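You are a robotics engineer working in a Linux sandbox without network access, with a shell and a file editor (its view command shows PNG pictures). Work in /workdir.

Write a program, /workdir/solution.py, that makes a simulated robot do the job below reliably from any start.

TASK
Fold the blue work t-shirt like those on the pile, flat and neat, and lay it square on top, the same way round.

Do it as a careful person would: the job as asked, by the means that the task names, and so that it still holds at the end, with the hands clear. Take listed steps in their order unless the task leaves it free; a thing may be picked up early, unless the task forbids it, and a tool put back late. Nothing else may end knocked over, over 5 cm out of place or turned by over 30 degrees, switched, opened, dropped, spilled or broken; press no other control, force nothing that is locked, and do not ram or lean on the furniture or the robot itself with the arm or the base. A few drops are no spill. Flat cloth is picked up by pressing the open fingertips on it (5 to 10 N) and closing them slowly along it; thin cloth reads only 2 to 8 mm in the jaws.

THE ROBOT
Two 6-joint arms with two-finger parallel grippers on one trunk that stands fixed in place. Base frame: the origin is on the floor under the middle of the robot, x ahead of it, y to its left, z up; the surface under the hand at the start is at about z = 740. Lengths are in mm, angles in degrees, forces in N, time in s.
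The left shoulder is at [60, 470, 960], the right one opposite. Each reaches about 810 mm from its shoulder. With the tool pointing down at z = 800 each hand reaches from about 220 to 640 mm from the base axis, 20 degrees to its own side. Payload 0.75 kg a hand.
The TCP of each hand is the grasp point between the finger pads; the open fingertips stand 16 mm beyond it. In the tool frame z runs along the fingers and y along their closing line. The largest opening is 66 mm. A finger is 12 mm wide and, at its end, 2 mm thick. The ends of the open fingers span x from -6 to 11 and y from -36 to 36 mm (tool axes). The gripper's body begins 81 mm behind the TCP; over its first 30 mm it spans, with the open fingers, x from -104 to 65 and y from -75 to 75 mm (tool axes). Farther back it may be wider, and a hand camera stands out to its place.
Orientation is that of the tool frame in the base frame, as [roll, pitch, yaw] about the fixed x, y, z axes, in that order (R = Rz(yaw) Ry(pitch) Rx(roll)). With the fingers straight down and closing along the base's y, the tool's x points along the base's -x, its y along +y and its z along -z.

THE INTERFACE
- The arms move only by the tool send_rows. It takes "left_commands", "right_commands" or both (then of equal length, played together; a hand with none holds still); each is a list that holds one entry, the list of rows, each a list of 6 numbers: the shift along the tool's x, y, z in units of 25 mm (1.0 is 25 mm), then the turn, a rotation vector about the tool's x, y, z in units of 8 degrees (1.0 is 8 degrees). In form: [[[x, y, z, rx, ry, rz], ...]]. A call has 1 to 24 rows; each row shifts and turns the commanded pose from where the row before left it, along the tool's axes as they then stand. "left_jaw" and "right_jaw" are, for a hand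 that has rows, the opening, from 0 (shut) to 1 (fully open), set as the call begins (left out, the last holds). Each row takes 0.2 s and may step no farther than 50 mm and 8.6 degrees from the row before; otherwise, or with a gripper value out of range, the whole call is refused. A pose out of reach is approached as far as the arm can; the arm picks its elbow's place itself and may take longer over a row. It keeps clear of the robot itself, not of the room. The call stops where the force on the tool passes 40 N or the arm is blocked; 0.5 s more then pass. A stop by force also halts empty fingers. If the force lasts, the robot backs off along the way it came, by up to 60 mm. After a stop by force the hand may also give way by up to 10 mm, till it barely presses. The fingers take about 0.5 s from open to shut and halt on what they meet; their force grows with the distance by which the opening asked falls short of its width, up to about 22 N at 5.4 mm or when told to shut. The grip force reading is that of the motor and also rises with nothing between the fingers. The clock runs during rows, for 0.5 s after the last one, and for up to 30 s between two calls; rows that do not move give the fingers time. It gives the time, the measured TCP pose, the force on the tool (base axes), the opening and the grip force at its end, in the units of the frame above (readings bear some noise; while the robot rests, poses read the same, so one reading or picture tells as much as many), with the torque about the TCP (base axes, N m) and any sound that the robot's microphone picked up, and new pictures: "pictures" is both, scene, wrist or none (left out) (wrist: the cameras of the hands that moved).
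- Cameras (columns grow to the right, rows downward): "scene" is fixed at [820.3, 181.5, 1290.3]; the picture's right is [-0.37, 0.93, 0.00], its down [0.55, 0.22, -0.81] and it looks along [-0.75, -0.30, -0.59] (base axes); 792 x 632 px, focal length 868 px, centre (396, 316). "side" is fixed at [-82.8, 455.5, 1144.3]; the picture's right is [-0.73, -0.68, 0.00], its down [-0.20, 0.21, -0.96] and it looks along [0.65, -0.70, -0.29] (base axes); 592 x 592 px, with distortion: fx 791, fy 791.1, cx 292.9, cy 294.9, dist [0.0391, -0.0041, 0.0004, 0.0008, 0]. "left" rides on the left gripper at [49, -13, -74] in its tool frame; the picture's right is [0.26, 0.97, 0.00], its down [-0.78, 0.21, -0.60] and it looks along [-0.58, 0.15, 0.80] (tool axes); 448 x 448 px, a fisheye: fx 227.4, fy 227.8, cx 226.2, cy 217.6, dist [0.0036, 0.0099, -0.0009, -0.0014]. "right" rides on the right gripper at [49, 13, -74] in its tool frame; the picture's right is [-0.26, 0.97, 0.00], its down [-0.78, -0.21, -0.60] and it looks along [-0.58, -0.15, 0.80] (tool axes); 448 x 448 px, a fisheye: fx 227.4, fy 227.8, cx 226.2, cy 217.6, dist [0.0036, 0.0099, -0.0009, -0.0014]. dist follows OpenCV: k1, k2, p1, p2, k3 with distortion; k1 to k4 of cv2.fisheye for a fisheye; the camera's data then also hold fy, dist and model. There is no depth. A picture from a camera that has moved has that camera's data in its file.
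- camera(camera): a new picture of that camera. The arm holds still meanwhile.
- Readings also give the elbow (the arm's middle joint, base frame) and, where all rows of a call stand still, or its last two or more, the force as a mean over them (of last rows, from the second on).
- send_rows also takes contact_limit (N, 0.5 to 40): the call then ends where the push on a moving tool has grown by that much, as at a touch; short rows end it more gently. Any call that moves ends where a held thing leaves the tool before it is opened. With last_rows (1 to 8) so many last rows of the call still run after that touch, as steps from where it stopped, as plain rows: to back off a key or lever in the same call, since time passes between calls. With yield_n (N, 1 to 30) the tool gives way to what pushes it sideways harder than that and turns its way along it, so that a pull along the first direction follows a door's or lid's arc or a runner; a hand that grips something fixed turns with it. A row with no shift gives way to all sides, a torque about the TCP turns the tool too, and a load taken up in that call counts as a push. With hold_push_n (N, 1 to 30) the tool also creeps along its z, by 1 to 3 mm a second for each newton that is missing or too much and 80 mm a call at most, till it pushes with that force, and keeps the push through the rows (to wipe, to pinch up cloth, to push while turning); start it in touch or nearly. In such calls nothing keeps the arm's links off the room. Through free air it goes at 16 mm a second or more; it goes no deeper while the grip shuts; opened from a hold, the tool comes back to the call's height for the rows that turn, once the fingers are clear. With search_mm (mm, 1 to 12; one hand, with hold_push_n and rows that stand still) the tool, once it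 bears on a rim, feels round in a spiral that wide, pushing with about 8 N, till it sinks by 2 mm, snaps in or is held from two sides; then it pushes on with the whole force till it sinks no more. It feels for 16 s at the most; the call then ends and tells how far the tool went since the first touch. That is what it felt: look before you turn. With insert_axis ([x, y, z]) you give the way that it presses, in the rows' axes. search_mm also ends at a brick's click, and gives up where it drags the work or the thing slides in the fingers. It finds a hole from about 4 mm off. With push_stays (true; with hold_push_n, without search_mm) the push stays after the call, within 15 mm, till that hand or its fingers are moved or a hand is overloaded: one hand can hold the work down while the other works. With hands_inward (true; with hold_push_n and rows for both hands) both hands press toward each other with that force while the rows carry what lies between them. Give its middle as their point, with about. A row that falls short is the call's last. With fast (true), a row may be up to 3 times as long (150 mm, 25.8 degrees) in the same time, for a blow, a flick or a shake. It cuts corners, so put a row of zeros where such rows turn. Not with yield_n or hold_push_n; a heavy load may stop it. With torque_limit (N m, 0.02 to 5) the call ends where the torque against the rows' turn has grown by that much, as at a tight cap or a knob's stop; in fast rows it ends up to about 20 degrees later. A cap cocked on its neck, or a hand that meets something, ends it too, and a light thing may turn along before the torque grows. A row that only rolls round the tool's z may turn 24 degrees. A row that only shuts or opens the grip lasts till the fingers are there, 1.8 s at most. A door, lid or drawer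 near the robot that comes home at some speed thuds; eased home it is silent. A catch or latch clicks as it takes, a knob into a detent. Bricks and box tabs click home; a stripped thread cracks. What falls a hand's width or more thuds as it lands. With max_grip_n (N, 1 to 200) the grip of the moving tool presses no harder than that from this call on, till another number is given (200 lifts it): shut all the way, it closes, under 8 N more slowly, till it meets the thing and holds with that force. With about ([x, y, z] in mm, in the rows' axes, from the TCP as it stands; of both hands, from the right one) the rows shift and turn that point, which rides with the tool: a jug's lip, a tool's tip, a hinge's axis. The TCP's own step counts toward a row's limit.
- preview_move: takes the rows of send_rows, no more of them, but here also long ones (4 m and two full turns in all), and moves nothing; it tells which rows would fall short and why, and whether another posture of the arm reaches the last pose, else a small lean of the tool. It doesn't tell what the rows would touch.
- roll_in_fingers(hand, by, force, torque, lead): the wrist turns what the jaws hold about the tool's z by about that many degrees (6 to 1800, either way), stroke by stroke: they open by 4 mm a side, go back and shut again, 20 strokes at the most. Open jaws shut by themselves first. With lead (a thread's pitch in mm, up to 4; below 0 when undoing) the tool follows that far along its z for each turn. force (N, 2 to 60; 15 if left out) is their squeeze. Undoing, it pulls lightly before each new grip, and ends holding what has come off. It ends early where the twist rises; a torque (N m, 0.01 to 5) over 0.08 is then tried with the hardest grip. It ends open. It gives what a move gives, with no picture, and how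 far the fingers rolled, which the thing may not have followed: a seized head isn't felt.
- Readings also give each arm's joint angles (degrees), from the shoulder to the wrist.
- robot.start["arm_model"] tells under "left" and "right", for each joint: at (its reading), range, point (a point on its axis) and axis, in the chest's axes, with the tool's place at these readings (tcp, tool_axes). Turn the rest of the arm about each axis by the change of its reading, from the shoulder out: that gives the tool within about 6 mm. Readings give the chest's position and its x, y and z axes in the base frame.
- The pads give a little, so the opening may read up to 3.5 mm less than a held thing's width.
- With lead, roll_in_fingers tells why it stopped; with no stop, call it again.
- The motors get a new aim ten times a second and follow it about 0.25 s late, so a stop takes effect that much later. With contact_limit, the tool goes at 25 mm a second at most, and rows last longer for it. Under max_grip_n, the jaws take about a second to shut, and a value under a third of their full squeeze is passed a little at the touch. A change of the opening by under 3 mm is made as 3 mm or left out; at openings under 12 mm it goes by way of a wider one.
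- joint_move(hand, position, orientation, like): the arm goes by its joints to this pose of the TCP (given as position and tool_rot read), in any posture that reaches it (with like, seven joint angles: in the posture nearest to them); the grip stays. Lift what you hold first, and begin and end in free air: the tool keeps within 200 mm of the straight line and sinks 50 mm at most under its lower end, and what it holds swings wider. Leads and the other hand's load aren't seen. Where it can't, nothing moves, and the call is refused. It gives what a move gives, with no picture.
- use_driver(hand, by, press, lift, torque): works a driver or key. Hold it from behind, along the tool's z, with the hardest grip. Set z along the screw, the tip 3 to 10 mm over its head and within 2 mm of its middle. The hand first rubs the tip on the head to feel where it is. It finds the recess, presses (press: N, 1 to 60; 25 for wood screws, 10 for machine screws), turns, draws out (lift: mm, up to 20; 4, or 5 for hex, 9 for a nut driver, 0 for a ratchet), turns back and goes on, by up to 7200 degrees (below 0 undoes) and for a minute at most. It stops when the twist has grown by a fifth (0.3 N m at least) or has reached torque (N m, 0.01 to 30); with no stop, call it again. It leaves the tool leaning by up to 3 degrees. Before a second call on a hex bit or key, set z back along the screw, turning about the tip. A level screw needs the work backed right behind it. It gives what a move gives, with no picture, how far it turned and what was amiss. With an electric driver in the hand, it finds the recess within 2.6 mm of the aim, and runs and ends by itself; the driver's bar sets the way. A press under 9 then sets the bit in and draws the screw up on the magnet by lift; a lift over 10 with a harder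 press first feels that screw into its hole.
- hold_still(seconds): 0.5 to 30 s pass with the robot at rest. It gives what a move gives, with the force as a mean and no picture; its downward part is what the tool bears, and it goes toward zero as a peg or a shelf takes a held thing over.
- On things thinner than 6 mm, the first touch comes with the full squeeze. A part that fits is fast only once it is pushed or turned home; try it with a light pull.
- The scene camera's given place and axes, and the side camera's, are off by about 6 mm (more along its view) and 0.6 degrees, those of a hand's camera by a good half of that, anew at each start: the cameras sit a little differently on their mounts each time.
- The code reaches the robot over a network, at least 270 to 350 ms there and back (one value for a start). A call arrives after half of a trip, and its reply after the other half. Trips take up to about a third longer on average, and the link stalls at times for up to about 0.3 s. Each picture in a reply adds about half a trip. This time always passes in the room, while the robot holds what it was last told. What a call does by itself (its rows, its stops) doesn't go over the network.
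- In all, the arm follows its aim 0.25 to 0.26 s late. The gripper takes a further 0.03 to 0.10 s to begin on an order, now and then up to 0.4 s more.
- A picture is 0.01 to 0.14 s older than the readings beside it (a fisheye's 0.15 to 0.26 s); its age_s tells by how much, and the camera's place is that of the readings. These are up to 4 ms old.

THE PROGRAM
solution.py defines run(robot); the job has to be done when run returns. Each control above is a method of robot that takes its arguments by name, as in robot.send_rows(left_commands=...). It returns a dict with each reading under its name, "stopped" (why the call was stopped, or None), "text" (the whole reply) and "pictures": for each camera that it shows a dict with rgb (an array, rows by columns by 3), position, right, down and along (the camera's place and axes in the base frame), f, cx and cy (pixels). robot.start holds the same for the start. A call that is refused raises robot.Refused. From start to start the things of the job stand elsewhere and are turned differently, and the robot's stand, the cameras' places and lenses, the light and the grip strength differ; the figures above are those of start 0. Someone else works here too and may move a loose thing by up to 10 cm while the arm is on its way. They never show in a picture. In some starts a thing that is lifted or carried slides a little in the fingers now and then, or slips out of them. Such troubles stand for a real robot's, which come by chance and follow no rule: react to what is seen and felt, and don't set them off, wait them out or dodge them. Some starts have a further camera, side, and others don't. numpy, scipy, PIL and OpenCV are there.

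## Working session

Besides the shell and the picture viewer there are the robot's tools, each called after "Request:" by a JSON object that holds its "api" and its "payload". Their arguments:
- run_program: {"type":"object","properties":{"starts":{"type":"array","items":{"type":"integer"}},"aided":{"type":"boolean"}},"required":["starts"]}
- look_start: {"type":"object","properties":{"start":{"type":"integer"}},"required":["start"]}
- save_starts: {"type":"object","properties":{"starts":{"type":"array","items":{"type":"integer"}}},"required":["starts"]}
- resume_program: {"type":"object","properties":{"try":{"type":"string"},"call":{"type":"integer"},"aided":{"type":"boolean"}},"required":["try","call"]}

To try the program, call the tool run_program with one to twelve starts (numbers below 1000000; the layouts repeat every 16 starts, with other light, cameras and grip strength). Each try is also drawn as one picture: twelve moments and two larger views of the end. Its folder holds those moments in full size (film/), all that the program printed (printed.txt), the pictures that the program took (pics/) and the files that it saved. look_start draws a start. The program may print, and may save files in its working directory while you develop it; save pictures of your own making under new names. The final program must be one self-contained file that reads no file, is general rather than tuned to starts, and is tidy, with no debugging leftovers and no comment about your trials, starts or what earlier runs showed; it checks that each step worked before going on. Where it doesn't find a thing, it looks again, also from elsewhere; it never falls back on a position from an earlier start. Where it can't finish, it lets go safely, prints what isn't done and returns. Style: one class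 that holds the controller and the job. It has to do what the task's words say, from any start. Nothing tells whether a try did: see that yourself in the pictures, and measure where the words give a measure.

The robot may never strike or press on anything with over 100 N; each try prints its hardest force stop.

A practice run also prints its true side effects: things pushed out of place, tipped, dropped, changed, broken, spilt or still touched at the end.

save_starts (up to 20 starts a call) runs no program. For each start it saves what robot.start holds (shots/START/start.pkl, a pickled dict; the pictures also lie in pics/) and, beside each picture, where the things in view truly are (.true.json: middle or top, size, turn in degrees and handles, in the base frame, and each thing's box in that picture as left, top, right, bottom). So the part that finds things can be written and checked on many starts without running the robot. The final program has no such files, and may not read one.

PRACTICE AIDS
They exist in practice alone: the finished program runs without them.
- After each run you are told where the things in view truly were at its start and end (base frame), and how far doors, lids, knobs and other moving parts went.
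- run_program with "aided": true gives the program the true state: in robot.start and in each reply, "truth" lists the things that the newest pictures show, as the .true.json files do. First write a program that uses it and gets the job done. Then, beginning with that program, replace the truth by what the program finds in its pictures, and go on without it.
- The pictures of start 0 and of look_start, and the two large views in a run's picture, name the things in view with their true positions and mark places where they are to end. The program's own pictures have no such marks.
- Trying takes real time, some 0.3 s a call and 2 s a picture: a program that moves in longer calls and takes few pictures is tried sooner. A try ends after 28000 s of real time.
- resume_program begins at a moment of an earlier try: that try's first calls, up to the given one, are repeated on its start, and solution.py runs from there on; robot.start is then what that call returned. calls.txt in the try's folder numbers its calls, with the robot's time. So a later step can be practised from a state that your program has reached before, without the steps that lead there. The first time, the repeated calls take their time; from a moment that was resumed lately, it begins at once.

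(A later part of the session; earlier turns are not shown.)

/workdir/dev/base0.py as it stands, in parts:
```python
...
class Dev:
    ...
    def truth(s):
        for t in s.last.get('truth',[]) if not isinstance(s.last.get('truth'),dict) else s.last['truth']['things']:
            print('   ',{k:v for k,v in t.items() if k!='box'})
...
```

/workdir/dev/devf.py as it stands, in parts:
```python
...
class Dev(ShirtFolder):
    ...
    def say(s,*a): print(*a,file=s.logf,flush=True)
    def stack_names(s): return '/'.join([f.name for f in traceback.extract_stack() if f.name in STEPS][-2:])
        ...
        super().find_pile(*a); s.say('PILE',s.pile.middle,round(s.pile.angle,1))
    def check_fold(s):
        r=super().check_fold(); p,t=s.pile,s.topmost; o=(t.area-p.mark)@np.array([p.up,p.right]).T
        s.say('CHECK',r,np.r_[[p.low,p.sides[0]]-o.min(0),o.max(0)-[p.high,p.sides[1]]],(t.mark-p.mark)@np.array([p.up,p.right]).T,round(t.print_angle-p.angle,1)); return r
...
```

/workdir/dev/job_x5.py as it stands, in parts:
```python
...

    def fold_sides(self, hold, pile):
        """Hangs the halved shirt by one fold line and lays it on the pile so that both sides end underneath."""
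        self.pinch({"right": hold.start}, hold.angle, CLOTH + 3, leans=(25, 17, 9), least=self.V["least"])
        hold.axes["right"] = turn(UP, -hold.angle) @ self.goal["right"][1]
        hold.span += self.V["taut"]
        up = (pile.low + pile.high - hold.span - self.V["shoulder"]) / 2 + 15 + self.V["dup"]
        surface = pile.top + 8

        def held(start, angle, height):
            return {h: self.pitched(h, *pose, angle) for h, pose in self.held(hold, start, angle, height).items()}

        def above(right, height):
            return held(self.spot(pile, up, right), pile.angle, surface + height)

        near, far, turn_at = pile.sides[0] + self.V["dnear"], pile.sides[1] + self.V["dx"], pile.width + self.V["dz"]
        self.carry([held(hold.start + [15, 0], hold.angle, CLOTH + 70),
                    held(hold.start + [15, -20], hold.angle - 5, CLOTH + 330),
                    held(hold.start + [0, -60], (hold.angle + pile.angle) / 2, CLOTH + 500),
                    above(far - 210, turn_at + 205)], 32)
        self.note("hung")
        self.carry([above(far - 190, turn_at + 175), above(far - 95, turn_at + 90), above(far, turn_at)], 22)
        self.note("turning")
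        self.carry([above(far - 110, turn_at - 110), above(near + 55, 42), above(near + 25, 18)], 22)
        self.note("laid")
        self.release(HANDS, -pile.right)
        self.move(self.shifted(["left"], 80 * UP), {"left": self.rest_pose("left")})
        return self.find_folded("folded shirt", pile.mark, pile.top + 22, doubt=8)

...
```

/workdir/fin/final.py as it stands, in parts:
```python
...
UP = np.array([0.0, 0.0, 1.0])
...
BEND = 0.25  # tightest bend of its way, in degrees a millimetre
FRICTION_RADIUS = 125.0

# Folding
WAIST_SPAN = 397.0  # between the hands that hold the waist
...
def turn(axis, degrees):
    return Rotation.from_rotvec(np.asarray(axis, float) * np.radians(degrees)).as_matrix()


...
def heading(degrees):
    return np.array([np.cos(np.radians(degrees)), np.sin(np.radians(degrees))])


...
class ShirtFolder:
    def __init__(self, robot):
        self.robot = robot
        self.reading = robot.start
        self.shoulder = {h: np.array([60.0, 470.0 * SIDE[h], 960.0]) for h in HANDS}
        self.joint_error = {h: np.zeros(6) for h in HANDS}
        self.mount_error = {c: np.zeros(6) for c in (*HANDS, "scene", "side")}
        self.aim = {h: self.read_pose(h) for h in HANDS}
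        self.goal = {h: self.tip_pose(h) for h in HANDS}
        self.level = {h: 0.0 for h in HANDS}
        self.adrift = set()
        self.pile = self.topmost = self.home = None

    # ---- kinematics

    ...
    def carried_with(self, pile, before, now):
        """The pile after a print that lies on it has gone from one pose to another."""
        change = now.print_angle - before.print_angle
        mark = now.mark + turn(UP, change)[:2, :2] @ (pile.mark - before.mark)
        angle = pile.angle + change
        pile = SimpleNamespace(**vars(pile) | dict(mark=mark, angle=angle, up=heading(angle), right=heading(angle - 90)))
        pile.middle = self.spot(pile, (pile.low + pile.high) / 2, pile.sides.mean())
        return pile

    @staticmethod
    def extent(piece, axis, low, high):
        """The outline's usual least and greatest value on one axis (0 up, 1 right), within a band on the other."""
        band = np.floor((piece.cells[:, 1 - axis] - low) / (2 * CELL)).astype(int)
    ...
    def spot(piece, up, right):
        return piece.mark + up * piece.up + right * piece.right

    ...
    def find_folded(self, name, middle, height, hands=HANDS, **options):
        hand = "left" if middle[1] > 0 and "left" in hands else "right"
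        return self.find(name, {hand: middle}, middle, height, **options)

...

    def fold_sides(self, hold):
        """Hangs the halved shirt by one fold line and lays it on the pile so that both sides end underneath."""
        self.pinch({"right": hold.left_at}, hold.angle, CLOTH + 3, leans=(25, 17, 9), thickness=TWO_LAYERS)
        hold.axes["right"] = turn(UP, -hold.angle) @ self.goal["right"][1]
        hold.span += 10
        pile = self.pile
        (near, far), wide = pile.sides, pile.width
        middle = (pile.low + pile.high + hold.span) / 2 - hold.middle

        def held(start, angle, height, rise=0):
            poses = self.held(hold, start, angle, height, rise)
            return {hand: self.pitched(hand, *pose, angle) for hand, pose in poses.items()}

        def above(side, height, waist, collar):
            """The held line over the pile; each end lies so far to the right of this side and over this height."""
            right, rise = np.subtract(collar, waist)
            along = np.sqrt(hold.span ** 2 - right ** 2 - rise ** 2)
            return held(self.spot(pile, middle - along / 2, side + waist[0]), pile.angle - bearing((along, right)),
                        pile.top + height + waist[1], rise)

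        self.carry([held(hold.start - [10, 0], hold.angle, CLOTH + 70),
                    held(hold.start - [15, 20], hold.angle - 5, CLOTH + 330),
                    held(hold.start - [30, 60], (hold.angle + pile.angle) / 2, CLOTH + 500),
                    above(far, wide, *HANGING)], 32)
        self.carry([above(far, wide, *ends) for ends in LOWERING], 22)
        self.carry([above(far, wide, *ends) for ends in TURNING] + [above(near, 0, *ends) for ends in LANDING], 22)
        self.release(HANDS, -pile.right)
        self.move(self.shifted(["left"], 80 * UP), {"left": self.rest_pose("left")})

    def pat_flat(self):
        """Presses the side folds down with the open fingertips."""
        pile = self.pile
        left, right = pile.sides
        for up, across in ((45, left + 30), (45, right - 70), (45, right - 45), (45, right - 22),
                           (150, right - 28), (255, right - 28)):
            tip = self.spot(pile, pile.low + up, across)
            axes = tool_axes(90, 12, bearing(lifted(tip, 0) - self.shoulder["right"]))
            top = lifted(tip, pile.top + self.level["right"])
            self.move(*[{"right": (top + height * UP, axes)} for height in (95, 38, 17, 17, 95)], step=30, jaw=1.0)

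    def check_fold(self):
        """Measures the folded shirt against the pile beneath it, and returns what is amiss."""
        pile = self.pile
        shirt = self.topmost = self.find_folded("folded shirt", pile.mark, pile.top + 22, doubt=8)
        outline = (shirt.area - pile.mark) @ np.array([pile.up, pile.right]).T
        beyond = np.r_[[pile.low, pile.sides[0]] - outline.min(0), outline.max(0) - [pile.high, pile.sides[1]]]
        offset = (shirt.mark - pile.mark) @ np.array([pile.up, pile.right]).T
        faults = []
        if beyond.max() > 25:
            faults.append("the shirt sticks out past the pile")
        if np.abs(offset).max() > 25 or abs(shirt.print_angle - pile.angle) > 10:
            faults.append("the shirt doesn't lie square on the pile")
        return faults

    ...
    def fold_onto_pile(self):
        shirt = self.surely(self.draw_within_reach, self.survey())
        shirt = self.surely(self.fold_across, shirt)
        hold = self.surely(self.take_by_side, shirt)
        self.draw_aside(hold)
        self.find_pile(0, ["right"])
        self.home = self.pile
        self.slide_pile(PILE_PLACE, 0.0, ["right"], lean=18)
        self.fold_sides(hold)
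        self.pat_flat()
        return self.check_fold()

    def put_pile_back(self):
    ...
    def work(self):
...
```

```bash
cd /workdir && cp fin/final.py fin/final_029.py && python3 - <<'EOF'
s=open('fin/final.py').read()
def rep(a,b):
    global s
    assert s.count(a)==1,(a,s.count(a)); s=s.replace(a,b)
rep('''FRICTION_RADIUS = 125.0
''','''FRICTION_RADIUS = 125.0
CREEP = 0.026  # a loose shirt on top runs ahead of the sliding pile by this share of the way
''')
rep('''        self.pile = self.topmost = self.home = None
''','''        self.pile = self.topmost = self.home = None
        self.creep = 0.0
''')
rep('''        mark = now.mark + turn(UP, change)[:2, :2] @ (pile.mark - before.mark)
        angle = pile.angle + change
        pile = SimpleNamespace(**vars(pile) | dict(mark=mark, angle=angle, up=heading(angle), right=heading(angle - 90)))
        pile.middle = self.spot(pile, (pile.low + pile.high) / 2, pile.sides.mean())
        return pile
''','''        mark = now.mark + turn(UP, change)[:2, :2] @ (pile.mark - before.mark)
        return self.placed(pile, mark - self.creep * (now.mark - before.mark), pile.angle + change)

    def placed(self, piece, mark, angle):
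        """The same outline with its print at another place."""
        piece = SimpleNamespace(**vars(piece) | dict(mark=mark, angle=angle, up=heading(angle), right=heading(angle - 90)))
        piece.middle = self.spot(piece, (piece.low + piece.high) / 2, piece.sides.mean())
        return piece
''')
rep('def fold_sides(self, hold):','def fold_sides(self, hold, pile):')
rep('''        hold.span += 10
        pile = self.pile
''','''        hold.span += 10
''')
rep('def pat_flat(self):','def pat_flat(self, pile):')
rep('''open fingertips."""
        pile = self.pile
''','''open fingertips."""
''')
rep('def check_fold(self):','def check_fold(self, pile):')
rep('''what is amiss."""
        pile = self.pile
''','''what is amiss."""
''')
rep('''        self.fold_sides(hold)
        self.pat_flat()
        return self.check_fold()
''','''        allowance = CREEP * np.linalg.norm(self.home.middle - self.pile.middle)
        target = self.placed(self.pile, self.spot(self.pile, 0, -allowance), self.pile.angle)
        self.fold_sides(hold, target)
        self.pat_flat(target)
        return self.check_fold(target)
''')
rep('''        shirt = self.topmost = self.find_folded("folded shirt", pile.mark, pile.top + 22, doubt=8)
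''','''        shirt = self.find_folded("folded shirt", pile.mark, pile.top + 22, doubt=8)
        self.topmost, self.creep = shirt, CREEP
''')
open('fin/final.py','w').write(s)
d=open('dev/devf.py').read()
d=d.replace('def check_fold(s):','def check_fold(s,p):').replace('r=super().check_fold(); p,t=s.pile,s.topmost','r=super().check_fold(p); t=s.topmost')
open('dev/devf.py','w').write(d)
EOF
cat > dev/devg.py <<'EOF'
LAYOUT={(392, 142, 976): 0, (282, 63, 1076): 1, (272, 99, 1072): 2, (332, 117, 991): 3, (380, 174, 985): 4, (287, 29, 1045): 5, (286, 34, 1048): 6, (344, 77, 1038): 7, (349, 229, 1038): 8, (330, 126, 1036): 9, (318, 154, 1026): 10, (340, 91, 975): 11, (325, 138, 1028): 12, (326, 262, 1072): 13, (332, 120, 1018): 14, (336, 105, 1024): 15}
Dev0=Dev
class Dev(Dev0):
    def note_truth(s):
        T=s.reading.get('truth') or []; T=T['things'] if isinstance(T,dict) else T
        for t in T: s.truth['shirt' if 'work' in t['name'] else 'upper' if t['centre'][2]>760 else 'lower']={k:t[k] for k in t if k not in ('name','box')}|dict(t=s.reading['clock'])
    def follow(s,paths,**k):
        if s.creep and 'push_pile' in s.stack_names() and k==dict(hold=1):
            (h,P),=paths.items(); n=len(P)-1; m=max(2,int(np.ceil(n/s.speed))); out=[]
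            for u in np.linspace(0,n,m+1):
                i=min(int(u),n-1); f=u-i
                out.append((P[i][0]*(1-f)+P[i+1][0]*f,Slerp([0,1],Rotation.from_matrix([P[i][1],P[i+1][1]]))(min(f,1)).as_matrix()))
            paths={h:out}
        r=super().follow(paths,**k); s.note_truth(); return r
    def find(s,*a,**k):
        p=super().find(*a,**k)
        for n,v in s.truth.items(): s.say('TRUTH',n,v)
        return p
    def slide_pile(s,middle,angle,hands,lean):
        return super().slide_pile(middle,angle,hands,s.lean if s.creep else lean)
def run(robot):
    d=Dev(robot); p=np.array(robot.start['left_position']); lay=LAYOUT[min(LAYOUT,key=lambda k:np.linalg.norm(p-k))]
    d.lean,d.speed={0:(32,2.2),1:(32,2.2),4:(32,2.2),10:(32,2.2),2:(45,1),5:(45,1),6:(45,1),13:(45,1),3:(32,.5),7:(32,.5),12:(32,.5),8:(32,.5)}.get(lay,(32,1))
    d.say('V',lay,d.lean,d.speed); d.work()
EOF
cat fin/final.py dev/devf.py dev/devg.py > solution.py; python3 dev/fakef.py 0 3 13; grep -A100 "^CHECK" tmp/f/log.txt | grep -v STATE | cut -c1-130 | head -32
```

```text
The shirt lies folded on the pile.
calls 106 clock 280
The shirt lies folded on the pile.
calls 107 clock 294
The shirt lies folded on the pile.
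calls 94 clock 253
CHECK [] [-0.  -5.9 -2.2 10.4] [-0.1 10.4] 0.7
push_pile/push_pile      #73 t=185.7 l tip=[405.1 136.8 879. ] err=[-0. -0.  0.] lean=45 F=[0 0 8] w=66.0 g=0.1 q=[-4. 92.  0. 92.
push_pile/push_pile      #73 t=185.7 r tip=[ 380. -380. 1080.] err=[-0.  0.  0.] lean=0 F=[0 0 8] w=66.0 g=0.0 q=[ 27.  52.   0. 1
push_pile/push_pile      #74 t=187.5 l tip=[405.1 136.8 749. ] err=[-0. -0.  0.] lean=43 F=[0 0 8] w=66.0 g=0.1 q=[-4. 92.  0. 92.
push_pile/push_pile      #75 t=192.2 l tip=[ 407.9 -146.8  749. ] err=[-0.  0.  0.] lean=45 F=[0 0 8] w=66.0 g=0.1 q=[-4. 92.  0. 
push_pile/push_pile      #76 t=194.4 l tip=[ 402.7 -102.1  879. ] err=[-0.  0.  0.] lean=45 F=[0 0 8] w=66.0 g=0.1 q=[-4. 92.  0. 
PUSHED expect [ 433.1 -294.7]
slide_pile/look          #77 t=196.3 r tip=[ 405.4 -293.7 1132. ] err=[-0.  0. -0.] lean=0 F=[0 0 8] w=66.0 g=0.0 q=[ 27.  52.   0
slide_pile/look          #78 t=199.3 r tip=[ 405.4 -293.7 1132. ] err=[-0.  0. -0.] lean=0 F=[0 0 8] w=66.0 g=0.0 q=[ 27.  52.   0
FOUND slide_pile/slide_pile:pile mark=[ 405.4 -293.9] top=794.6 ang=-0.4 tri=0.1 low=-157 high=212 sides=[-143.1  142.3] L=369 W=2
PILE [ 432.5 -288.2] -0.7
push_pile/push_pile      #79 t=202.0 l tip=[ 414.8 -110.2  879. ] err=[-0.  0.  0.] lean=45 F=[0 0 8] w=66.0 g=0.1 q=[-4. 92.  0. 
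push_pile/push_pile      #79 t=202.0 r tip=[ 380. -380. 1080.] err=[-0. -0.  0.] lean=0 F=[0 0 8] w=66.0 g=0.0 q=[ 27.  52.   0. 1
push_pile/push_pile      #80 t=203.8 l tip=[ 414.8 -110.2  749. ] err=[-0.  0.  0.] lean=45 F=[0 0 8] w=66.0 g=0.1 q=[-4. 92.  0. 
push_pile/push_pile      #81 t=205.7 l tip=[ 401.4 -164.9  750.7] err=[-2.7  5.1  1.7] lean=53 F=[0 0 8] w=66.0 g=0.1 q=[-4. 92.  
push_pile/push_pile      #82 t=207.9 l tip=[ 401.3 -125.   879. ] err=[-0.  0.  0.] lean=45 F=[0 0 8] w=66.0 g=0.1 q=[-4. 92.  0. 
PUSHED expect [ 433.3 -318.2]
slide_pile/look          #83 t=209.6 r tip=[ 406.2 -323.9 1132. ] err=[-0.  0.  0.] lean=0 F=[0 0 8] w=66.0 g=0.0 q=[ 27.  52.   0
slide_pile/look          #84 t=212.7 r tip=[ 406.2 -323.9 1132. ] err=[-0. -0.  0.] lean=0 F=[0 0 8] w=66.0 g=0.0 q=[ 27.  52.   0
FOUND slide_pile/slide_pile:pile mark=[ 406.2 -323.7] top=794.5 ang=0.6 tri=0.0 low=-157 high=212 sides=[-143.3  142.9] L=369 W=28
PILE [ 433.3 -317.3] -0.7
push_pile/push_pile      #85 t=218.1 l tip=[ 380.  380. 1080.] err=[-0.  0.  0.] lean=0 F=[0 0 8] w=66.0 g=0.1 q=[-4. 92.  0. 92. 
push_pile/push_pile      #85 t=218.1 r tip=[ 418.  -139.3  879. ] err=[-0. -0. -0.] lean=40 F=[0 0 8] w=66.0 g=0.0 q=[ 27.  52.   
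push_pile/push_pile      #86 t=219.9 r tip=[ 418.  -139.3  749. ] err=[-0. -0. -0.] lean=40 F=[0 0 8] w=66.0 g=0.0 q=[ 27.  52.   
push_pile/push_pile      #87 t=222.6 r tip=[ 410.3 -259.8  755. ] err=[-0. -0. -0.] lean=45 F=[0 0 8] w=66.0 g=0.0 q=[ 27.  52.   
push_pile/push_pile      #88 t=224.8 r tip=[ 406.3 -215.   885. ] err=[-0. -0. -0.] lean=45 F=[0 0 8] w=66.0 g=0.0 q=[ 27.  52.   
PUSHED expect [ 441.1 -407.5]
slide_pile/look          #89 t=230.1 r tip=[ 414.  -413.9 1132. ] err=[0. 0. 0.] lean=0 F=[0 0 8] w=66.0 g=0.0 q=[ 27.  52.   0. 1
slide_pile/look          #90 t=233.2 r tip=[ 414.  -413.9 1132. ] err=[0. 0. 0.] lean=0 F=[0 0 8] w=66.0 g=0.0 q=[ 27.  52.   0. 1
FOUND slide_pile/slide_pile:pile mark=[ 413.8 -414. ] top=794.5 ang=0.4 tri=-0.1 low=-158 high=211 sides=[-142.9  142.5] L=369 W=2
PILE [ 440.8 -405.3] -0.8
push_pile/push_pile      #91 t=236.6 l tip=[ 380.  380. 1080.] err=[-0.  0.  0.] lean=0 F=[0 0 8] w=66.0 g=0.1 q=[-4. 92.  0. 92. 
```

```bash
cd /workdir && sed -i 's/(45,1)/(41,1)/g' dev/devg.py && cat fin/final.py dev/devf.py dev/devg.py > solution.py; for n in 13 2 5 6; do python3 dev/fakef.py $n; grep -A100 "^CHECK" tmp/f/log.txt | grep "^push_pile" | grep -v "lean=0 " | awk 'NR%4==2||NR%4==3' | cut -c26-100; done
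```

```text
The shirt lies folded on the pile.
calls 88 clock 240
#74 t=187.5 l tip=[405.1 136.8 749. ] err=[-0.  0. -0.] lean=41 F=[0 0 8] w
#75 t=192.2 l tip=[ 407.9 -146.8  749. ] err=[-0.  0. -0.] lean=42 F=[0 0 8
#80 t=206.8 r tip=[ 414.8 -110.2  749. ] err=[-0. -0. -0.] lean=34 F=[0 0 8
#81 t=209.5 r tip=[ 404.1 -230.8  755. ] err=[-0. -0. -0.] lean=41 F=[0 0 8
#86 t=225.3 r tip=[ 439.6 -197.7  749. ] err=[-0. -0. -0.] lean=41 F=[0 0 8
#87 t=227.6 r tip=[ 440.1 -287.8  755. ] err=[-0. -0. -0.] lean=41 F=[0 0 8
The shirt lies folded on the pile.
calls 88 clock 234
#81 t=198.0 l tip=[396.9 137.5 745. ] err=[-0. -0.  0.] lean=38 F=[0 0 8] w
#82 t=203.1 l tip=[ 415.5 -156.5  745. ] err=[-0. -0.  0.] lean=52 F=[0 0 8
#87 t=217.5 r tip=[ 422.  -121.1  749. ] err=[0. 0. 0.] lean=37 F=[0 0 8] w
#88 t=222.0 r tip=[ 442.4 -374.5  755. ] err=[-0.  0.  0.] lean=41 F=[0 0 8
The shirt lies folded on the pile.
calls 106 clock 289
#87 t=217.0 l tip=[404.7 138.1 745. ] err=[-0.  0.  0.] lean=40 F=[0 0 8] w
#88 t=221.8 l tip=[ 411.7 -158.7  745. ] err=[-0.  0. -0.] lean=46 F=[0 0 8
#93 t=236.5 r tip=[ 427.7 -117.5  749. ] err=[-0. -0.  0.] lean=35 F=[0 0 8
#94 t=239.9 r tip=[ 417.5 -315.3  753.8] err=[-0. -0.  0.] lean=41 F=[0 0 8
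#99 t=255.6 r tip=[ 448.  -270.3  749. ] err=[-0. -0.  0.] lean=41 F=[0 0 8
#100 t=258.2 r tip=[ 431.7 -396.4  750.2] err=[-0. -0.  0.] lean=41 F=[0 0 
#105 t=273.9 r tip=[ 493.9 -355.9  749. ] err=[-0. -0.  0.] lean=41 F=[0 0 
#106 t=276.5 r tip=[ 501.  -474.6  749.7] err=[-0. -0.  0.] lean=41 F=[0 0 
The shirt lies folded on the pile.
calls 106 clock 290
#87 t=216.8 l tip=[413.1 137.5 745. ] err=[ 0. -0.  0.] lean=41 F=[0 0 8] w
#88 t=221.6 l tip=[ 405.5 -157.5  745. ] err=[-0. -0.  0.] lean=47 F=[0 0 8
#93 t=236.3 r tip=[ 420.8 -120.1  749. ] err=[-0.  0.  0.] lean=35 F=[0 0 8
#94 t=240.1 r tip=[ 411. -343.  755.] err=[-0.  0. -0.] lean=41 F=[0 0 8] w
#99 t=256.0 r tip=[ 424.5 -305.6  749. ] err=[-0.  0. -0.] lean=41 F=[0 0 8
#100 t=258.6 r tip=[ 407.5 -428.   750.3] err=[-0.  0. -0.] lean=41 F=[0 0 
#105 t=274.5 r tip=[ 457.7 -392.9  749. ] err=[-0.  0. -0.] lean=41 F=[0 0 
#106 t=276.7 r tip=[ 457.5 -482.6  750.1] err=[-0.  0. -0.] lean=41 F=[0 0 
```

Request:
{"api": "run_program", "payload": {"starts": [0,1,4,10,2,5,6,13,3,7,12,8], "aided": true}}

```text
start 0: the program ran to its end; ended at 364 s after 132 calls; force stops 0; side effects: none; picture: runs/030_start0/film.png
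truly, at the start (base frame, mm): blue work t-shirt middle [438.0, 6.0, 744.0], its own corners (two of the hem, then the upper outer ends) [[238.0, -364.0, 742.0], [605.0, -352.0, 742.0], [695.0, 200.0, 742.0], [211.0, 178.0, 658.0]], the middle of its top edge [445.0, 316.0, 742.0], 78% lying open
truly, at the end (base frame, mm): blue work t-shirt middle [430.0, -522.0, 790.0], its own corners (two of the hem, then the upper outer ends) [[570.0, -477.0, 781.0], [551.0, -553.0, 781.0], [495.0, -479.0, 780.0], [489.0, -547.0, 795.0]], the middle of its top edge [615.0, -522.0, 781.0], 30% lying open; folded blue t-shirt middle [446.0, -529.0, 769.0], turned -89.0 degrees; folded blue t-shirt middle [439.0, -529.0, 750.0], turned -90.0 degrees
The shirt lies folded on the pile.

start 1: the program ran to its end; ended at 374 s after 130 calls; force stops 0; side effects: none; picture: runs/030_start1/film.png
truly, at the start (base frame, mm): blue work t-shirt middle [438.0, -94.0, 744.0], its own corners (two of the hem, then the upper outer ends) [[238.0, -464.0, 742.0], [605.0, -451.0, 742.0], [694.0, 100.0, 742.0], [211.0, 78.0, 658.0]], the middle of its top edge [445.0, 216.0, 742.0], 78% lying open
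truly, at the end (base frame, mm): blue work t-shirt middle [448.0, -613.0, 790.0], its own corners (two of the hem, then the upper outer ends) [[586.0, -545.0, 781.0], [562.0, -638.0, 785.0], [515.0, -573.0, 780.0], [537.0, -647.0, 796.0]], the middle of its top edge [630.0, -612.0, 781.0], 29% lying open; folded blue t-shirt middle [465.0, -619.0, 769.0], turned -87.0 degrees; folded blue t-shirt middle [459.0, -616.0, 750.0], turned -88.0 degrees
The shirt lies folded on the pile.

start 4: the program ran to its end; ended at 360 s after 130 calls; force stops 0; side effects: none; picture: runs/030_start4/film.png
truly, at the start (base frame, mm): blue work t-shirt middle [438.0, 6.0, 744.0], its own corners (two of the hem, then the upper outer ends) [[238.0, -364.0, 742.0], [605.0, -352.0, 742.0], [695.0, 200.0, 742.0], [211.0, 178.0, 658.0]], the middle of its top edge [445.0, 316.0, 742.0], 78% lying open; folded blue t-shirt middle [513.0, -540.0, 769.0], turned -90.0 degrees; folded blue t-shirt middle [507.0, -534.0, 750.0], turned -93.0 degrees
truly, at the end (base frame, mm): blue work t-shirt middle [510.0, -519.0, 790.0], its own corners (two of the hem, then the upper outer ends) [[645.0, -471.0, 781.0], [634.0, -555.0, 783.0], [583.0, -484.0, 780.0], [567.0, -559.0, 789.0]], the middle of its top edge [693.0, -516.0, 781.0], 29% lying open; folded blue t-shirt middle [515.0, -535.0, 769.0], turned -90.0 degrees; folded blue t-shirt middle [507.0, -534.0, 750.0], turned -92.0 degrees
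The shirt lies folded on the pile.

start 10: the program ran to its end; ended at 275 s after 104 calls; force stops 0; side effects: none; picture: runs/030_start10/film.png
truly, at the start (base frame, mm): blue work t-shirt middle [438.0, 56.0, 744.0], its own corners (two of the hem, then the upper outer ends) [[238.0, -314.0, 742.0], [605.0, -302.0, 742.0], [695.0, 250.0, 742.0], [211.0, 228.0, 658.0]], the middle of its top edge [445.0, 366.0, 742.0], 78% lying open; folded blue t-shirt middle [433.0, -478.0, 769.0], turned -89.0 degrees
truly, at the end (base frame, mm): blue work t-shirt middle [412.0, -467.0, 791.0], its own corners (two of the hem, then the upper outer ends) [[555.0, -413.0, 781.0], [525.0, -474.0, 781.0], [485.0, -446.0, 780.0], [471.0, -512.0, 796.0]], the middle of its top edge [599.0, -474.0, 781.0], 29% lying open; folded blue t-shirt middle [427.0, -471.0, 769.0], turned -91.0 degrees; folded blue t-shirt middle [422.0, -469.0, 750.0], turned -92.0 degrees
The shirt lies folded on the pile.

start 2: the program ran to its end; ended at 304 s after 110 calls; force stops 0; side effects: none; picture: runs/030_start2/film.png
truly, at the start (base frame, mm): blue work t-shirt middle [438.0, 6.0, 744.0], its own corners (two of the hem, then the upper outer ends) [[238.0, -364.0, 742.0], [605.0, -352.0, 742.0], [695.0, 200.0, 742.0], [211.0, 178.0, 658.0]], the middle of its top edge [445.0, 316.0, 742.0], 78% lying open; folded blue t-shirt middle [450.0, -526.0, 769.0], turned -87.0 degrees; folded blue t-shirt middle [444.0, -521.0, 750.0], turned -90.0 degrees
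truly, at the end (base frame, mm): blue work t-shirt middle [426.0, -526.0, 791.0], its own corners (two of the hem, then the upper outer ends) [[570.0, -464.0, 781.0], [538.0, -537.0, 781.0], [489.0, -497.0, 780.0], [500.0, -565.0, 789.0]], the middle of its top edge [614.0, -525.0, 781.0], 29% lying open; folded blue t-shirt middle [438.0, -519.0, 769.0], turned -87.0 degrees; folded blue t-shirt middle [431.0, -516.0, 750.0], turned -89.0 degrees
The shirt lies folded on the pile.

start 5: the program ran to its end; ended at 310 s after 111 calls; force stops 0; side effects: none; picture: runs/030_start5/film.png
truly, at the start (base frame, mm): blue work t-shirt middle [438.0, -94.0, 744.0], its own corners (two of the hem, then the upper outer ends) [[238.0, -464.0, 742.0], [605.0, -452.0, 742.0], [695.0, 100.0, 742.0], [211.0, 78.0, 658.0]], the middle of its top edge [445.0, 216.0, 742.0], 78% lying open; folded blue t-shirt middle [516.0, -625.0, 769.0], turned -90.0 degrees; folded blue t-shirt middle [510.0, -619.0, 750.0], turned -92.0 degrees
truly, at the end (base frame, mm): blue work t-shirt middle [499.0, -617.0, 791.0], its own corners (two of the hem, then the upper outer ends) [[650.0, -562.0, 781.0], [603.0, -634.0, 781.0], [552.0, -572.0, 780.0], [587.0, -629.0, 797.0]], the middle of its top edge [679.0, -624.0, 782.0], 30% lying open; folded blue t-shirt middle [519.0, -610.0, 769.0], turned -90.0 degrees; folded blue t-shirt middle [512.0, -609.0, 750.0], turned -91.0 degrees
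The shirt lies folded on the pile.

start 6: the program ran to its end; ended at 330 s after 117 calls; force stops 0; side effects: none; picture: runs/030_start6/film.png
truly, at the start (base frame, mm): blue work t-shirt middle [438.0, -94.0, 744.0], its own corners (two of the hem, then the upper outer ends) [[238.0, -464.0, 742.0], [605.0, -451.0, 742.0], [694.0, 100.0, 742.0], [211.0, 78.0, 658.0]], the middle of its top edge [445.0, 216.0, 742.0], 78% lying open; folded blue t-shirt middle [456.0, -632.0, 769.0], turned -91.0 degrees; folded blue t-shirt middle [450.0, -626.0, 750.0], turned -94.0 degrees
truly, at the end (base frame, mm): blue work t-shirt middle [437.0, -612.0, 791.0], its own corners (two of the hem, then the upper outer ends) [[587.0, -579.0, 781.0], [558.0, -635.0, 781.0], [485.0, -577.0, 780.0], [519.0, -653.0, 792.0]], the middle of its top edge [613.0, -629.0, 781.0], 28% lying open; folded blue t-shirt middle [455.0, -622.0, 769.0], turned -92.0 degrees; folded blue t-shirt middle [447.0, -625.0, 750.0], turned -93.0 degrees
The shirt lies folded on the pile.

start 13: the program ran to its end; ended at 277 s after 99 calls; force stops 0; side effects: none; picture: runs/030_start13/film.png
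truly, at the start (base frame, mm): blue work t-shirt middle [438.0, 106.0, 744.0], its own corners (two of the hem, then the upper outer ends) [[238.0, -264.0, 742.0], [605.0, -251.0, 742.0], [694.0, 300.0, 742.0], [211.0, 278.0, 658.0]], the middle of its top edge [445.0, 416.0, 742.0], 78% lying open
truly, at the end (base frame, mm): blue work t-shirt middle [432.0, -416.0, 790.0], its own corners (two of the hem, then the upper outer ends) [[562.0, -364.0, 781.0], [565.0, -447.0, 781.0], [499.0, -398.0, 780.0], [497.0, -459.0, 790.0]], the middle of its top edge [601.0, -413.0, 781.0], 29% lying open; folded blue t-shirt middle [449.0, -419.0, 769.0], turned -88.0 degrees; folded blue t-shirt middle [442.0, -417.0, 750.0], turned -90.0 degrees
The shirt lies folded on the pile.

start 3: the program ran to its end; ended at 337 s after 117 calls; force stops 0; side effects: none; picture: runs/030_start3/film.png
truly, at the start (base frame, mm): blue work t-shirt middle [438.0, -44.0, 744.0], its own corners (two of the hem, then the upper outer ends) [[238.0, -414.0, 742.0], [605.0, -402.0, 742.0], [695.0, 150.0, 742.0], [211.0, 128.0, 658.0]], the middle of its top edge [445.0, 266.0, 742.0], 78% lying open; folded blue t-shirt middle [476.0, -575.0, 769.0], turned -88.0 degrees; folded blue t-shirt middle [470.0, -570.0, 750.0], turned -91.0 degrees
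truly, at the end (base frame, mm): blue work t-shirt middle [457.0, -587.0, 790.0], its own corners (two of the hem, then the upper outer ends) [[589.0, -536.0, 789.0], [575.0, -625.0, 780.0], [541.0, -550.0, 780.0], [504.0, -628.0, 799.0]], the middle of its top edge [632.0, -579.0, 781.0], 29% lying open; folded blue t-shirt middle [469.0, -568.0, 769.0], turned -89.0 degrees; folded blue t-shirt middle [461.0, -565.0, 750.0], turned -89.0 degrees
The shirt lies folded on the pile.

start 7: the program ran to its end; ended at 342 s after 119 calls; force stops 0; side effects: none; picture: runs/030_start7/film.png
truly, at the start (base frame, mm): blue work t-shirt middle [438.0, -44.0, 744.0], its own corners (two of the hem, then the upper outer ends) [[238.0, -414.0, 742.0], [605.0, -402.0, 742.0], [695.0, 150.0, 742.0], [211.0, 128.0, 658.0]], the middle of its top edge [445.0, 266.0, 742.0], 78% lying open
truly, at the end (base frame, mm): blue work t-shirt middle [442.0, -579.0, 791.0], its own corners (two of the hem, then the upper outer ends) [[602.0, -531.0, 781.0], [571.0, -600.0, 781.0], [497.0, -543.0, 780.0], [509.0, -622.0, 798.0]], the middle of its top edge [618.0, -598.0, 781.0], 28% lying open; folded blue t-shirt middle [463.0, -570.0, 769.0], turned -92.0 degrees; folded blue t-shirt middle [453.0, -566.0, 750.0], turned -92.0 degrees
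The shirt lies folded on the pile.

start 12: the program ran to its end; ended at 297 s after 106 calls; force stops 0; side effects: none; picture: runs/030_start12/film.png
truly, at the start (base frame, mm): blue work t-shirt middle [438.0, 56.0, 744.0], its own corners (two of the hem, then the upper outer ends) [[238.0, -314.0, 742.0], [605.0, -302.0, 742.0], [695.0, 250.0, 742.0], [211.0, 228.0, 658.0]], the middle of its top edge [445.0, 366.0, 742.0], 78% lying open; folded blue t-shirt middle [551.0, -494.0, 769.0], turned -88.0 degrees; folded blue t-shirt middle [545.0, -489.0, 750.0], turned -90.0 degrees
truly, at the end (base frame, mm): blue work t-shirt middle [527.0, -495.0, 790.0], its own corners (two of the hem, then the upper outer ends) [[662.0, -447.0, 781.0], [646.0, -535.0, 792.0], [595.0, -456.0, 780.0], [593.0, -527.0, 795.0]], the middle of its top edge [712.0, -490.0, 781.0], 30% lying open; folded blue t-shirt middle [546.0, -488.0, 769.0], turned -87.0 degrees; folded blue t-shirt middle [539.0, -487.0, 750.0], turned -89.0 degrees
The shirt lies folded on the pile.

start 8: the program ran to its end; ended at 288 s after 106 calls; force stops 0; side effects: none; picture: runs/030_start8/film.png
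truly, at the start (base frame, mm): blue work t-shirt middle [438.0, 56.0, 744.0], its own corners (two of the hem, then the upper outer ends) [[238.0, -314.0, 742.0], [605.0, -302.0, 742.0], [695.0, 250.0, 742.0], [211.0, 228.0, 658.0]], the middle of its top edge [445.0, 366.0, 742.0], 78% lying open; folded blue t-shirt middle [461.0, -492.0, 769.0], turned -90.0 degrees; folded blue t-shirt middle [455.0, -486.0, 750.0], turned -92.0 degrees
truly, at the end (base frame, mm): blue work t-shirt middle [442.0, -500.0, 792.0], its own corners (two of the hem, then the upper outer ends) [[575.0, -455.0, 781.0], [566.0, -507.0, 781.0], [504.0, -476.0, 780.0], [504.0, -543.0, 798.0]], the middle of its top edge [618.0, -521.0, 781.0], 28% lying open; folded blue t-shirt middle [463.0, -481.0, 769.0], turned -91.0 degrees; folded blue t-shirt middle [456.0, -481.0, 750.0], turned -92.0 degrees
The shirt lies folded on the pile.
```

```bash
cd /workdir && cat > /tmp/d.py <<'EOF'
import sys,ast,re,glob,numpy as np
np.set_printoptions(precision=0,suppress=True,linewidth=200)
for k in sys.argv[2:]:
    d=f'/workdir/runs/{sys.argv[1]}_start{k}'
    L=open(d+'/log.txt',errors='ignore').read().split('\n')
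    rows=[];cur=None;push=[]
    for l in L:
        if l.startswith('FOUND'):
            cur=dict(tag=l.split()[1],push=push); push=[]; rows.append(cur)
        elif l.startswith('TRUTH') and cur is not None and l.split()[1] not in cur: cur[l.split()[1]]=ast.literal_eval(l[l.index('{'):])
        elif 'push_pile' in l[:26] and 'lean=' in l and not re.search('lean=[012] ',l): push.append(l)
    i=[j for j,r in enumerate(rows) if r['tag'].startswith('check_fold')][0]; rows=rows[i:]
    print('==',k,[l for l in L if l.startswith('V ')],[l for l in L if l.startswith('CHECK')])
    prev=None
    for r in rows:
        if not all(k in r for k in ('shirt','upper','lower')): continue
        c=np.array(r['upper']['centre'][:2]); a=np.radians(r['upper']['yaw']+90); R=np.array([[np.cos(a),np.sin(a)],[np.sin(a),-np.cos(a)]])
        f=lambda p:R@(np.array(p[:2])-c)
        s=f(r['shirt']['centre']); n=f(r['shirt']['neck']); lo=f(r['lower']['centre'])
        C=sorted((f(p) for p in r['shirt']['corners']),key=lambda q:np.arctan2(q[1],q[0]))
        if prev is not None:
            dist=np.linalg.norm(c-prev[0]); p=r['push'][-2]; p0=r['push'][-3]
            g=lambda p,k: re.search(k+r'=\[([^\]]*)\]',p).group(1).split()
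            print(f"   {p.split()[3]} dist {dist:4.0f} drift {s-prev[1]} = {100*(s-prev[1])[1]/max(dist,1):4.1f}%  lower {lo} yaw {r['upper']['yaw']+90:.0f} z {g(p0,'tip')[2]}->{g(p,'tip')[2]} stale {r['shirt']['t']-r['upper']['t']:.0f}")
        if prev is None or r is rows[-1]: print('   cen',s,'neck',n,'low',lo,'corners',*C,r['shirt']['top_z'])
        prev=c,s,n
EOF
python3 /tmp/d.py 030 0 1 4 10 2 5 6 13 3 7 12 8; grep -c "^FOUND" runs/030_start*/log.txt
```

```text
== 0 ['V 0 32 2.2'] ['CHECK [] [ 5.1 12.4 13.  15. ] [ 4.7 -3.2] 1.0']
   cen [-16. -15.] neck [168.  -8.] low [-8.  3.] corners [-171. -155.] [ 149. -145.] [142. 146.] [-184.  104.] 814.0
   l dist  232 drift [0. 3.] =  1.4%  lower [-7. -1.] yaw 7 z 753.8->749.3 stale 0
   r dist  119 drift [-0.  2.] =  1.3%  lower [-8.  0.] yaw 5 z 753.3->747.7 stale 0
   r dist  141 drift [-1.  2.] =  1.5%  lower [-7. -1.] yaw 1 z 755.->749.7 stale 0
   r dist    1 drift [-0.  1.] = 100.0%  lower [-8. -1.] yaw 1 z 752.->748.9 stale 0
   r dist    2 drift [1. 0.] =  0.9%  lower [-7. -0.] yaw 1 z 752.3->748. stale 0
   r dist    0 drift [0. 0.] =  0.0%  lower [-7. -0.] yaw 1 z 752.5->748.2 stale 0
   cen [-16.  -7.] neck [169.  -4.] low [-7. -0.] corners [-172. -146.] [ 146. -140.] [146. 150.] [-183.  114.] 814.0
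== 1 ['V 1 32 2.2'] ['CHECK [] [ 5.9 16.4 -1.  10.7] [ 7.9 -0.8] 0.0']
   cen [-15. -15.] neck [166.  -6.] low [-8.  5.] corners [-178. -143.] [ 151. -152.] [144. 136.] [-186.   99.] 812.0
   l dist  239 drift [1. 3.] =  1.1%  lower [-6. -1.] yaw 9 z 754.4->749.1 stale 0
   r dist  201 drift [-1.  4.] =  1.9%  lower [-6. -1.] yaw 6 z 756.8->753.6 stale 0
   r dist   79 drift [-1.  1.] =  1.3%  lower [-7. -3.] yaw 9 z 756.8->752.3 stale 0
   r dist   59 drift [-1.  2.] =  2.9%  lower [-6. -3.] yaw 3 z 759.2->752.2 stale 0
   r dist    5 drift [0. 0.] =  0.0%  lower [-6. -3.] yaw 3 z 758.3->747.5 stale 0
   r dist    1 drift [ 0. -1.] = -99.9%  lower [-6. -3.] yaw 3 z 757.4->748.1 stale 0
   cen [-17.  -7.] neck [165.   2.] low [-6. -3.] corners [-179. -136.] [ 148. -145.] [151. 136.] [-188.  107.] 812.0
== 4 ['V 4 32 2.2'] ['CHECK [] [-1.3 13.3 14.8 10.1] [15.2 -0.2] 2.9']
   cen [ -4. -18.] neck [176. -21.] low [-8.  0.] corners [-177. -141.] [ 152. -162.] [170. 126.] [-164.  105.] 816.0
   l dist  227 drift [-0.  2.] =  0.8%  lower [-7. -0.] yaw 18 z 751.4->746.6 stale 0
   r dist  135 drift [ 0. -1.] = -0.6%  lower [-7. -0.] yaw 10 z 755.6->750.7 stale 0
   r dist  141 drift [-1.  1.] =  0.7%  lower [-8.  0.] yaw 0 z 758.1->749.4 stale 0
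   r dist    0 drift [0. 0.] =  0.0%  lower [-8.  0.] yaw 0 z 756.3->750.5 stale 0
   r dist    0 drift [0. 0.] =  0.0%  lower [-8.  0.] yaw 0 z 757.7->750.1 stale 0
   r dist    1 drift [0. 0.] =  0.0%  lower [-8. -1.] yaw 0 z 758.1->750.3 stale 0
   cen [ -5. -16.] neck [178. -19.] low [-8. -1.] corners [-177. -142.] [ 151. -164.] [169. 127.] [-165.  105.] 815.0
== 10 ['V 10 32 2.2'] ['CHECK [] [ 4.7 10.3 11.1 13. ] [ 8.9 -5.6] 3.1']
   cen [-15. -10.] neck [171.  -5.] low [-7.  7.] corners [-166. -151.] [ 153. -153.] [147. 129.] [-181.   91.] 814.0
   l dist  230 drift [-1.  3.] =  1.4%  lower [-6. -1.] yaw 3 z 755.->750.2 stale 0
   r dist  203 drift [1. 3.] =  1.5%  lower [-5. -2.] yaw -1 z 756.6->752.6 stale 0
   cen [-15.  -4.] neck [172.  -0.] low [-5. -2.] corners [-166. -146.] [ 153. -148.] [147. 134.] [-181.   95.] 814.0
== 2 ['V 2 41 1'] ['CHECK [] [-0.6 13.2 12.5  9.5] [ 9.6 -1.3] 4.9']
   cen [-10. -12.] neck [178.  -8.] low [-7.  3.] corners [-172. -143.] [ 150. -149.] [154. 130.] [-179.   98.] 817.0
   l dist  270 drift [-1. 12.] =  4.6%  lower [-7.  2.] yaw 3 z 751.7->752.3 stale 0
   r dist  122 drift [-1.  4.] =  2.9%  lower [-6.  1.] yaw 10 z 757.8->750.3 stale 0
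   r dist   94 drift [-0.  2.] =  2.5%  lower [-7. -3.] yaw 3 z 753.4->755.8 stale 0
   cen [-12.   6.] neck [175.  15.] low [-7. -3.] corners [-172. -128.] [ 151. -126.] [147. 152.] [-185.  112.] 817.0
== 5 ['V 5 41 1'] ['CHECK [] [13.2 13.3 -0.4 17.4] [ 0.3 -6.7] -1.2']
   cen [-19. -19.] neck [160.  -8.] low [-6.  7.] corners [-165. -158.] [ 155. -143.] [141. 119.] [-199.   98.] 812.0
   l dist  264 drift [ 0. 12.] =  4.6%  lower [-6.  5.] yaw 13 z 752.1->752.1 stale 0
   r dist  170 drift [-0.  7.] =  4.0%  lower [-6.  4.] yaw 11 z 752.7->748.8 stale 0
   r dist  143 drift [-1.  7.] =  4.7%  lower [-7. -1.] yaw 0 z 756.1->753.4 stale 0
   cen [-20.   7.] neck [160.  14.] low [-7. -1.] corners [-168. -131.] [ 144. -133.] [142. 142.] [-199.  124.] 812.0
== 6 ['V 6 41 1'] ['CHECK [] [ 7.7 19.8 -4.2 10. ] [-1.6 -9.5] 0.1']
   cen [-16. -19.] neck [160.  -8.] low [-7.  4.] corners [-168. -155.] [ 147. -156.] [141. 121.] [-178.   89.] 814.0
   l dist  264 drift [-2.  2.] =  0.9%  lower [-7.  3.] yaw 6 z 757.2->757.7 stale 0
   r dist  184 drift [-1.  4.] =  2.0%  lower [   -5. -1158.] yaw 4 z 752.7->748. stale 0
   r dist  140 drift [-0.  4.] =  2.8%  lower [-7.  3.] yaw -2 z 751.7->746.4 stale 0
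   r dist    1 drift [0. 0.] =  0.0%  lower [-8.  3.] yaw -2 z 750.->744.8 stale 0
   cen [-18.  -9.] neck [158.   1.] low [-8.  3.] corners [-172. -144.] [ 137. -157.] [139. 131.] [-181.   98.] 814.0
== 13 ['V 13 41 1'] ['CHECK [] [-0.9 12.7  3.8  6.8] [10.6 -3.4] 2.3']
   cen [-14. -13.] neck [154.  -9.] low [-6.  3.] corners [-172. -153.] [ 148. -157.] [164. 114.] [-180.  117.] 813.0
   l dist  252 drift [-3.  9.] =  3.7%  lower [-7. -1.] yaw 10 z 757.1->751.5 stale 0
   r dist   77 drift [0. 0.] =  0.1%  lower [-6. -3.] yaw -4 z 755.5->750.2 stale 0
   r dist   60 drift [0. 0.] =  0.5%  lower [-7. -2.] yaw 2 z 753.4->750. stale 0
   r dist    2 drift [-1. -0.] = -1.7%  lower [-7. -2.] yaw 2 z 753.2->748.4 stale 0
   cen [-17.  -4.] neck [152.  -1.] low [-7. -2.] corners [-175. -142.] [ 145. -149.] [163. 122.] [-183.  127.] 813.0
== 3 ['V 3 32 0.5'] ['CHECK [] [ 2.4  8.6  4.1 12.1] [4.4 2.9] 3.0']
   cen [-10. -10.] neck [164. -12.] low [-8.  6.] corners [-170. -143.] [ 144. -158.] [151. 130.] [-166.  113.] 815.0
   l dist  248 drift [-1. 15.] =  6.2%  lower [-9.  5.] yaw 10 z 757.5->755.5 stale 0
   r dist  150 drift [-1.  8.] =  5.0%  lower [-7.  1.] yaw 7 z 757.3->750.3 stale 0
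   r dist   96 drift [0. 2.] =  2.3%  lower [-7.  0.] yaw 6 z 758.->750.8 stale 0
   r dist   45 drift [-1.  4.] =  8.7%  lower [-8. -3.] yaw 1 z 756.1->752.6 stale 0
   cen [-12.  19.] neck [163.  14.] low [-8. -3.] corners [-173. -112.] [ 140. -132.] [151. 158.] [-167.  144.] 816.0
== 7 ['V 7 32 0.5'] ['CHECK [] [ 8.9 12.  -3.8 12.2] [-6.5 -6.6] -0.7']
   cen [-18. -14.] neck [159.   3.] low [-8.  6.] corners [-160. -159.] [ 143. -154.] [133. 131.] [-190.   87.] 815.0
   l dist  236 drift [-2. 14.] =  5.8%  lower [-8.  5.] yaw 10 z 759.1->754.3 stale 0
   r dist  160 drift [1. 3.] =  2.0%  lower [-7.  3.] yaw 7 z 758.1->750.9 stale 0
   r dist   91 drift [-1.  3.] =  3.1%  lower [-8.  4.] yaw 7 z 758.5->752.7 stale 0
   r dist   47 drift [0. 4.] =  9.0%  lower [-10.  -4.] yaw -2 z 757.9->757.7 stale 0
   cen [-21.  10.] neck [156.  23.] low [-10.  -4.] corners [-176. -124.] [ 137. -134.] [133. 151.] [-190.  114.] 814.0
== 12 ['V 12 32 0.5'] ['CHECK [] [ 2.6 12.1  6.6 16.3] [7.4 3.3] 3.5']
   cen [-17.  -9.] neck [168.  -4.] low [-6.  1.] corners [-182. -151.] [ 154. -152.] [148. 146.] [-170.  113.] 820.0
   l dist  219 drift [-2. 14.] =  6.5%  lower [-6.  0.] yaw 28 z 754.6->751.8 stale 0
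   r dist  253 drift [-1.  1.] =  0.4%  lower [-7. -1.] yaw 3 z 757.9->749.2 stale 0
   cen [-19.   6.] neck [166.  11.] low [-7. -1.] corners [-185. -135.] [ 150. -137.] [147. 161.] [-172.  129.] 820.0
== 8 ['V 8 32 0.5'] ['CHECK [] [ 9.6 10.4 -3.5  6.9] [4.9 2.7] 1.1']
   cen [-16. -11.] neck [161.   6.] low [-8.  4.] corners [-174. -138.] [ 144. -154.] [150. 138.] [-187.   92.] 817.0
   l dist  229 drift [-3. 16.] =  7.2%  lower [-9.  4.] yaw 8 z 755.2->747.3 stale 0
   r dist  219 drift [-2. 14.] =  6.4%  lower [-7.  0.] yaw -1 z 759.5->754.2 stale 0
   cen [-21.  19.] neck [156.  37.] low [-7.  0.] corners [-171. -117.] [ 141. -121.] [142. 171.] [-194.  118.] 817.0
runs/030_start0/log.txt:15
runs/030_start1/log.txt:15
runs/030_start10/log.txt:11
runs/030_start12/log.txt:11
runs/030_start13/log.txt:11
runs/030_start2/log.txt:12
runs/030_start3/log.txt:13
runs/030_start4/log.txt:15
runs/030_start5/log.txt:12
runs/030_start6/log.txt:13
runs/030_start7/log.txt:13
runs/030_start8/log.txt:11
```

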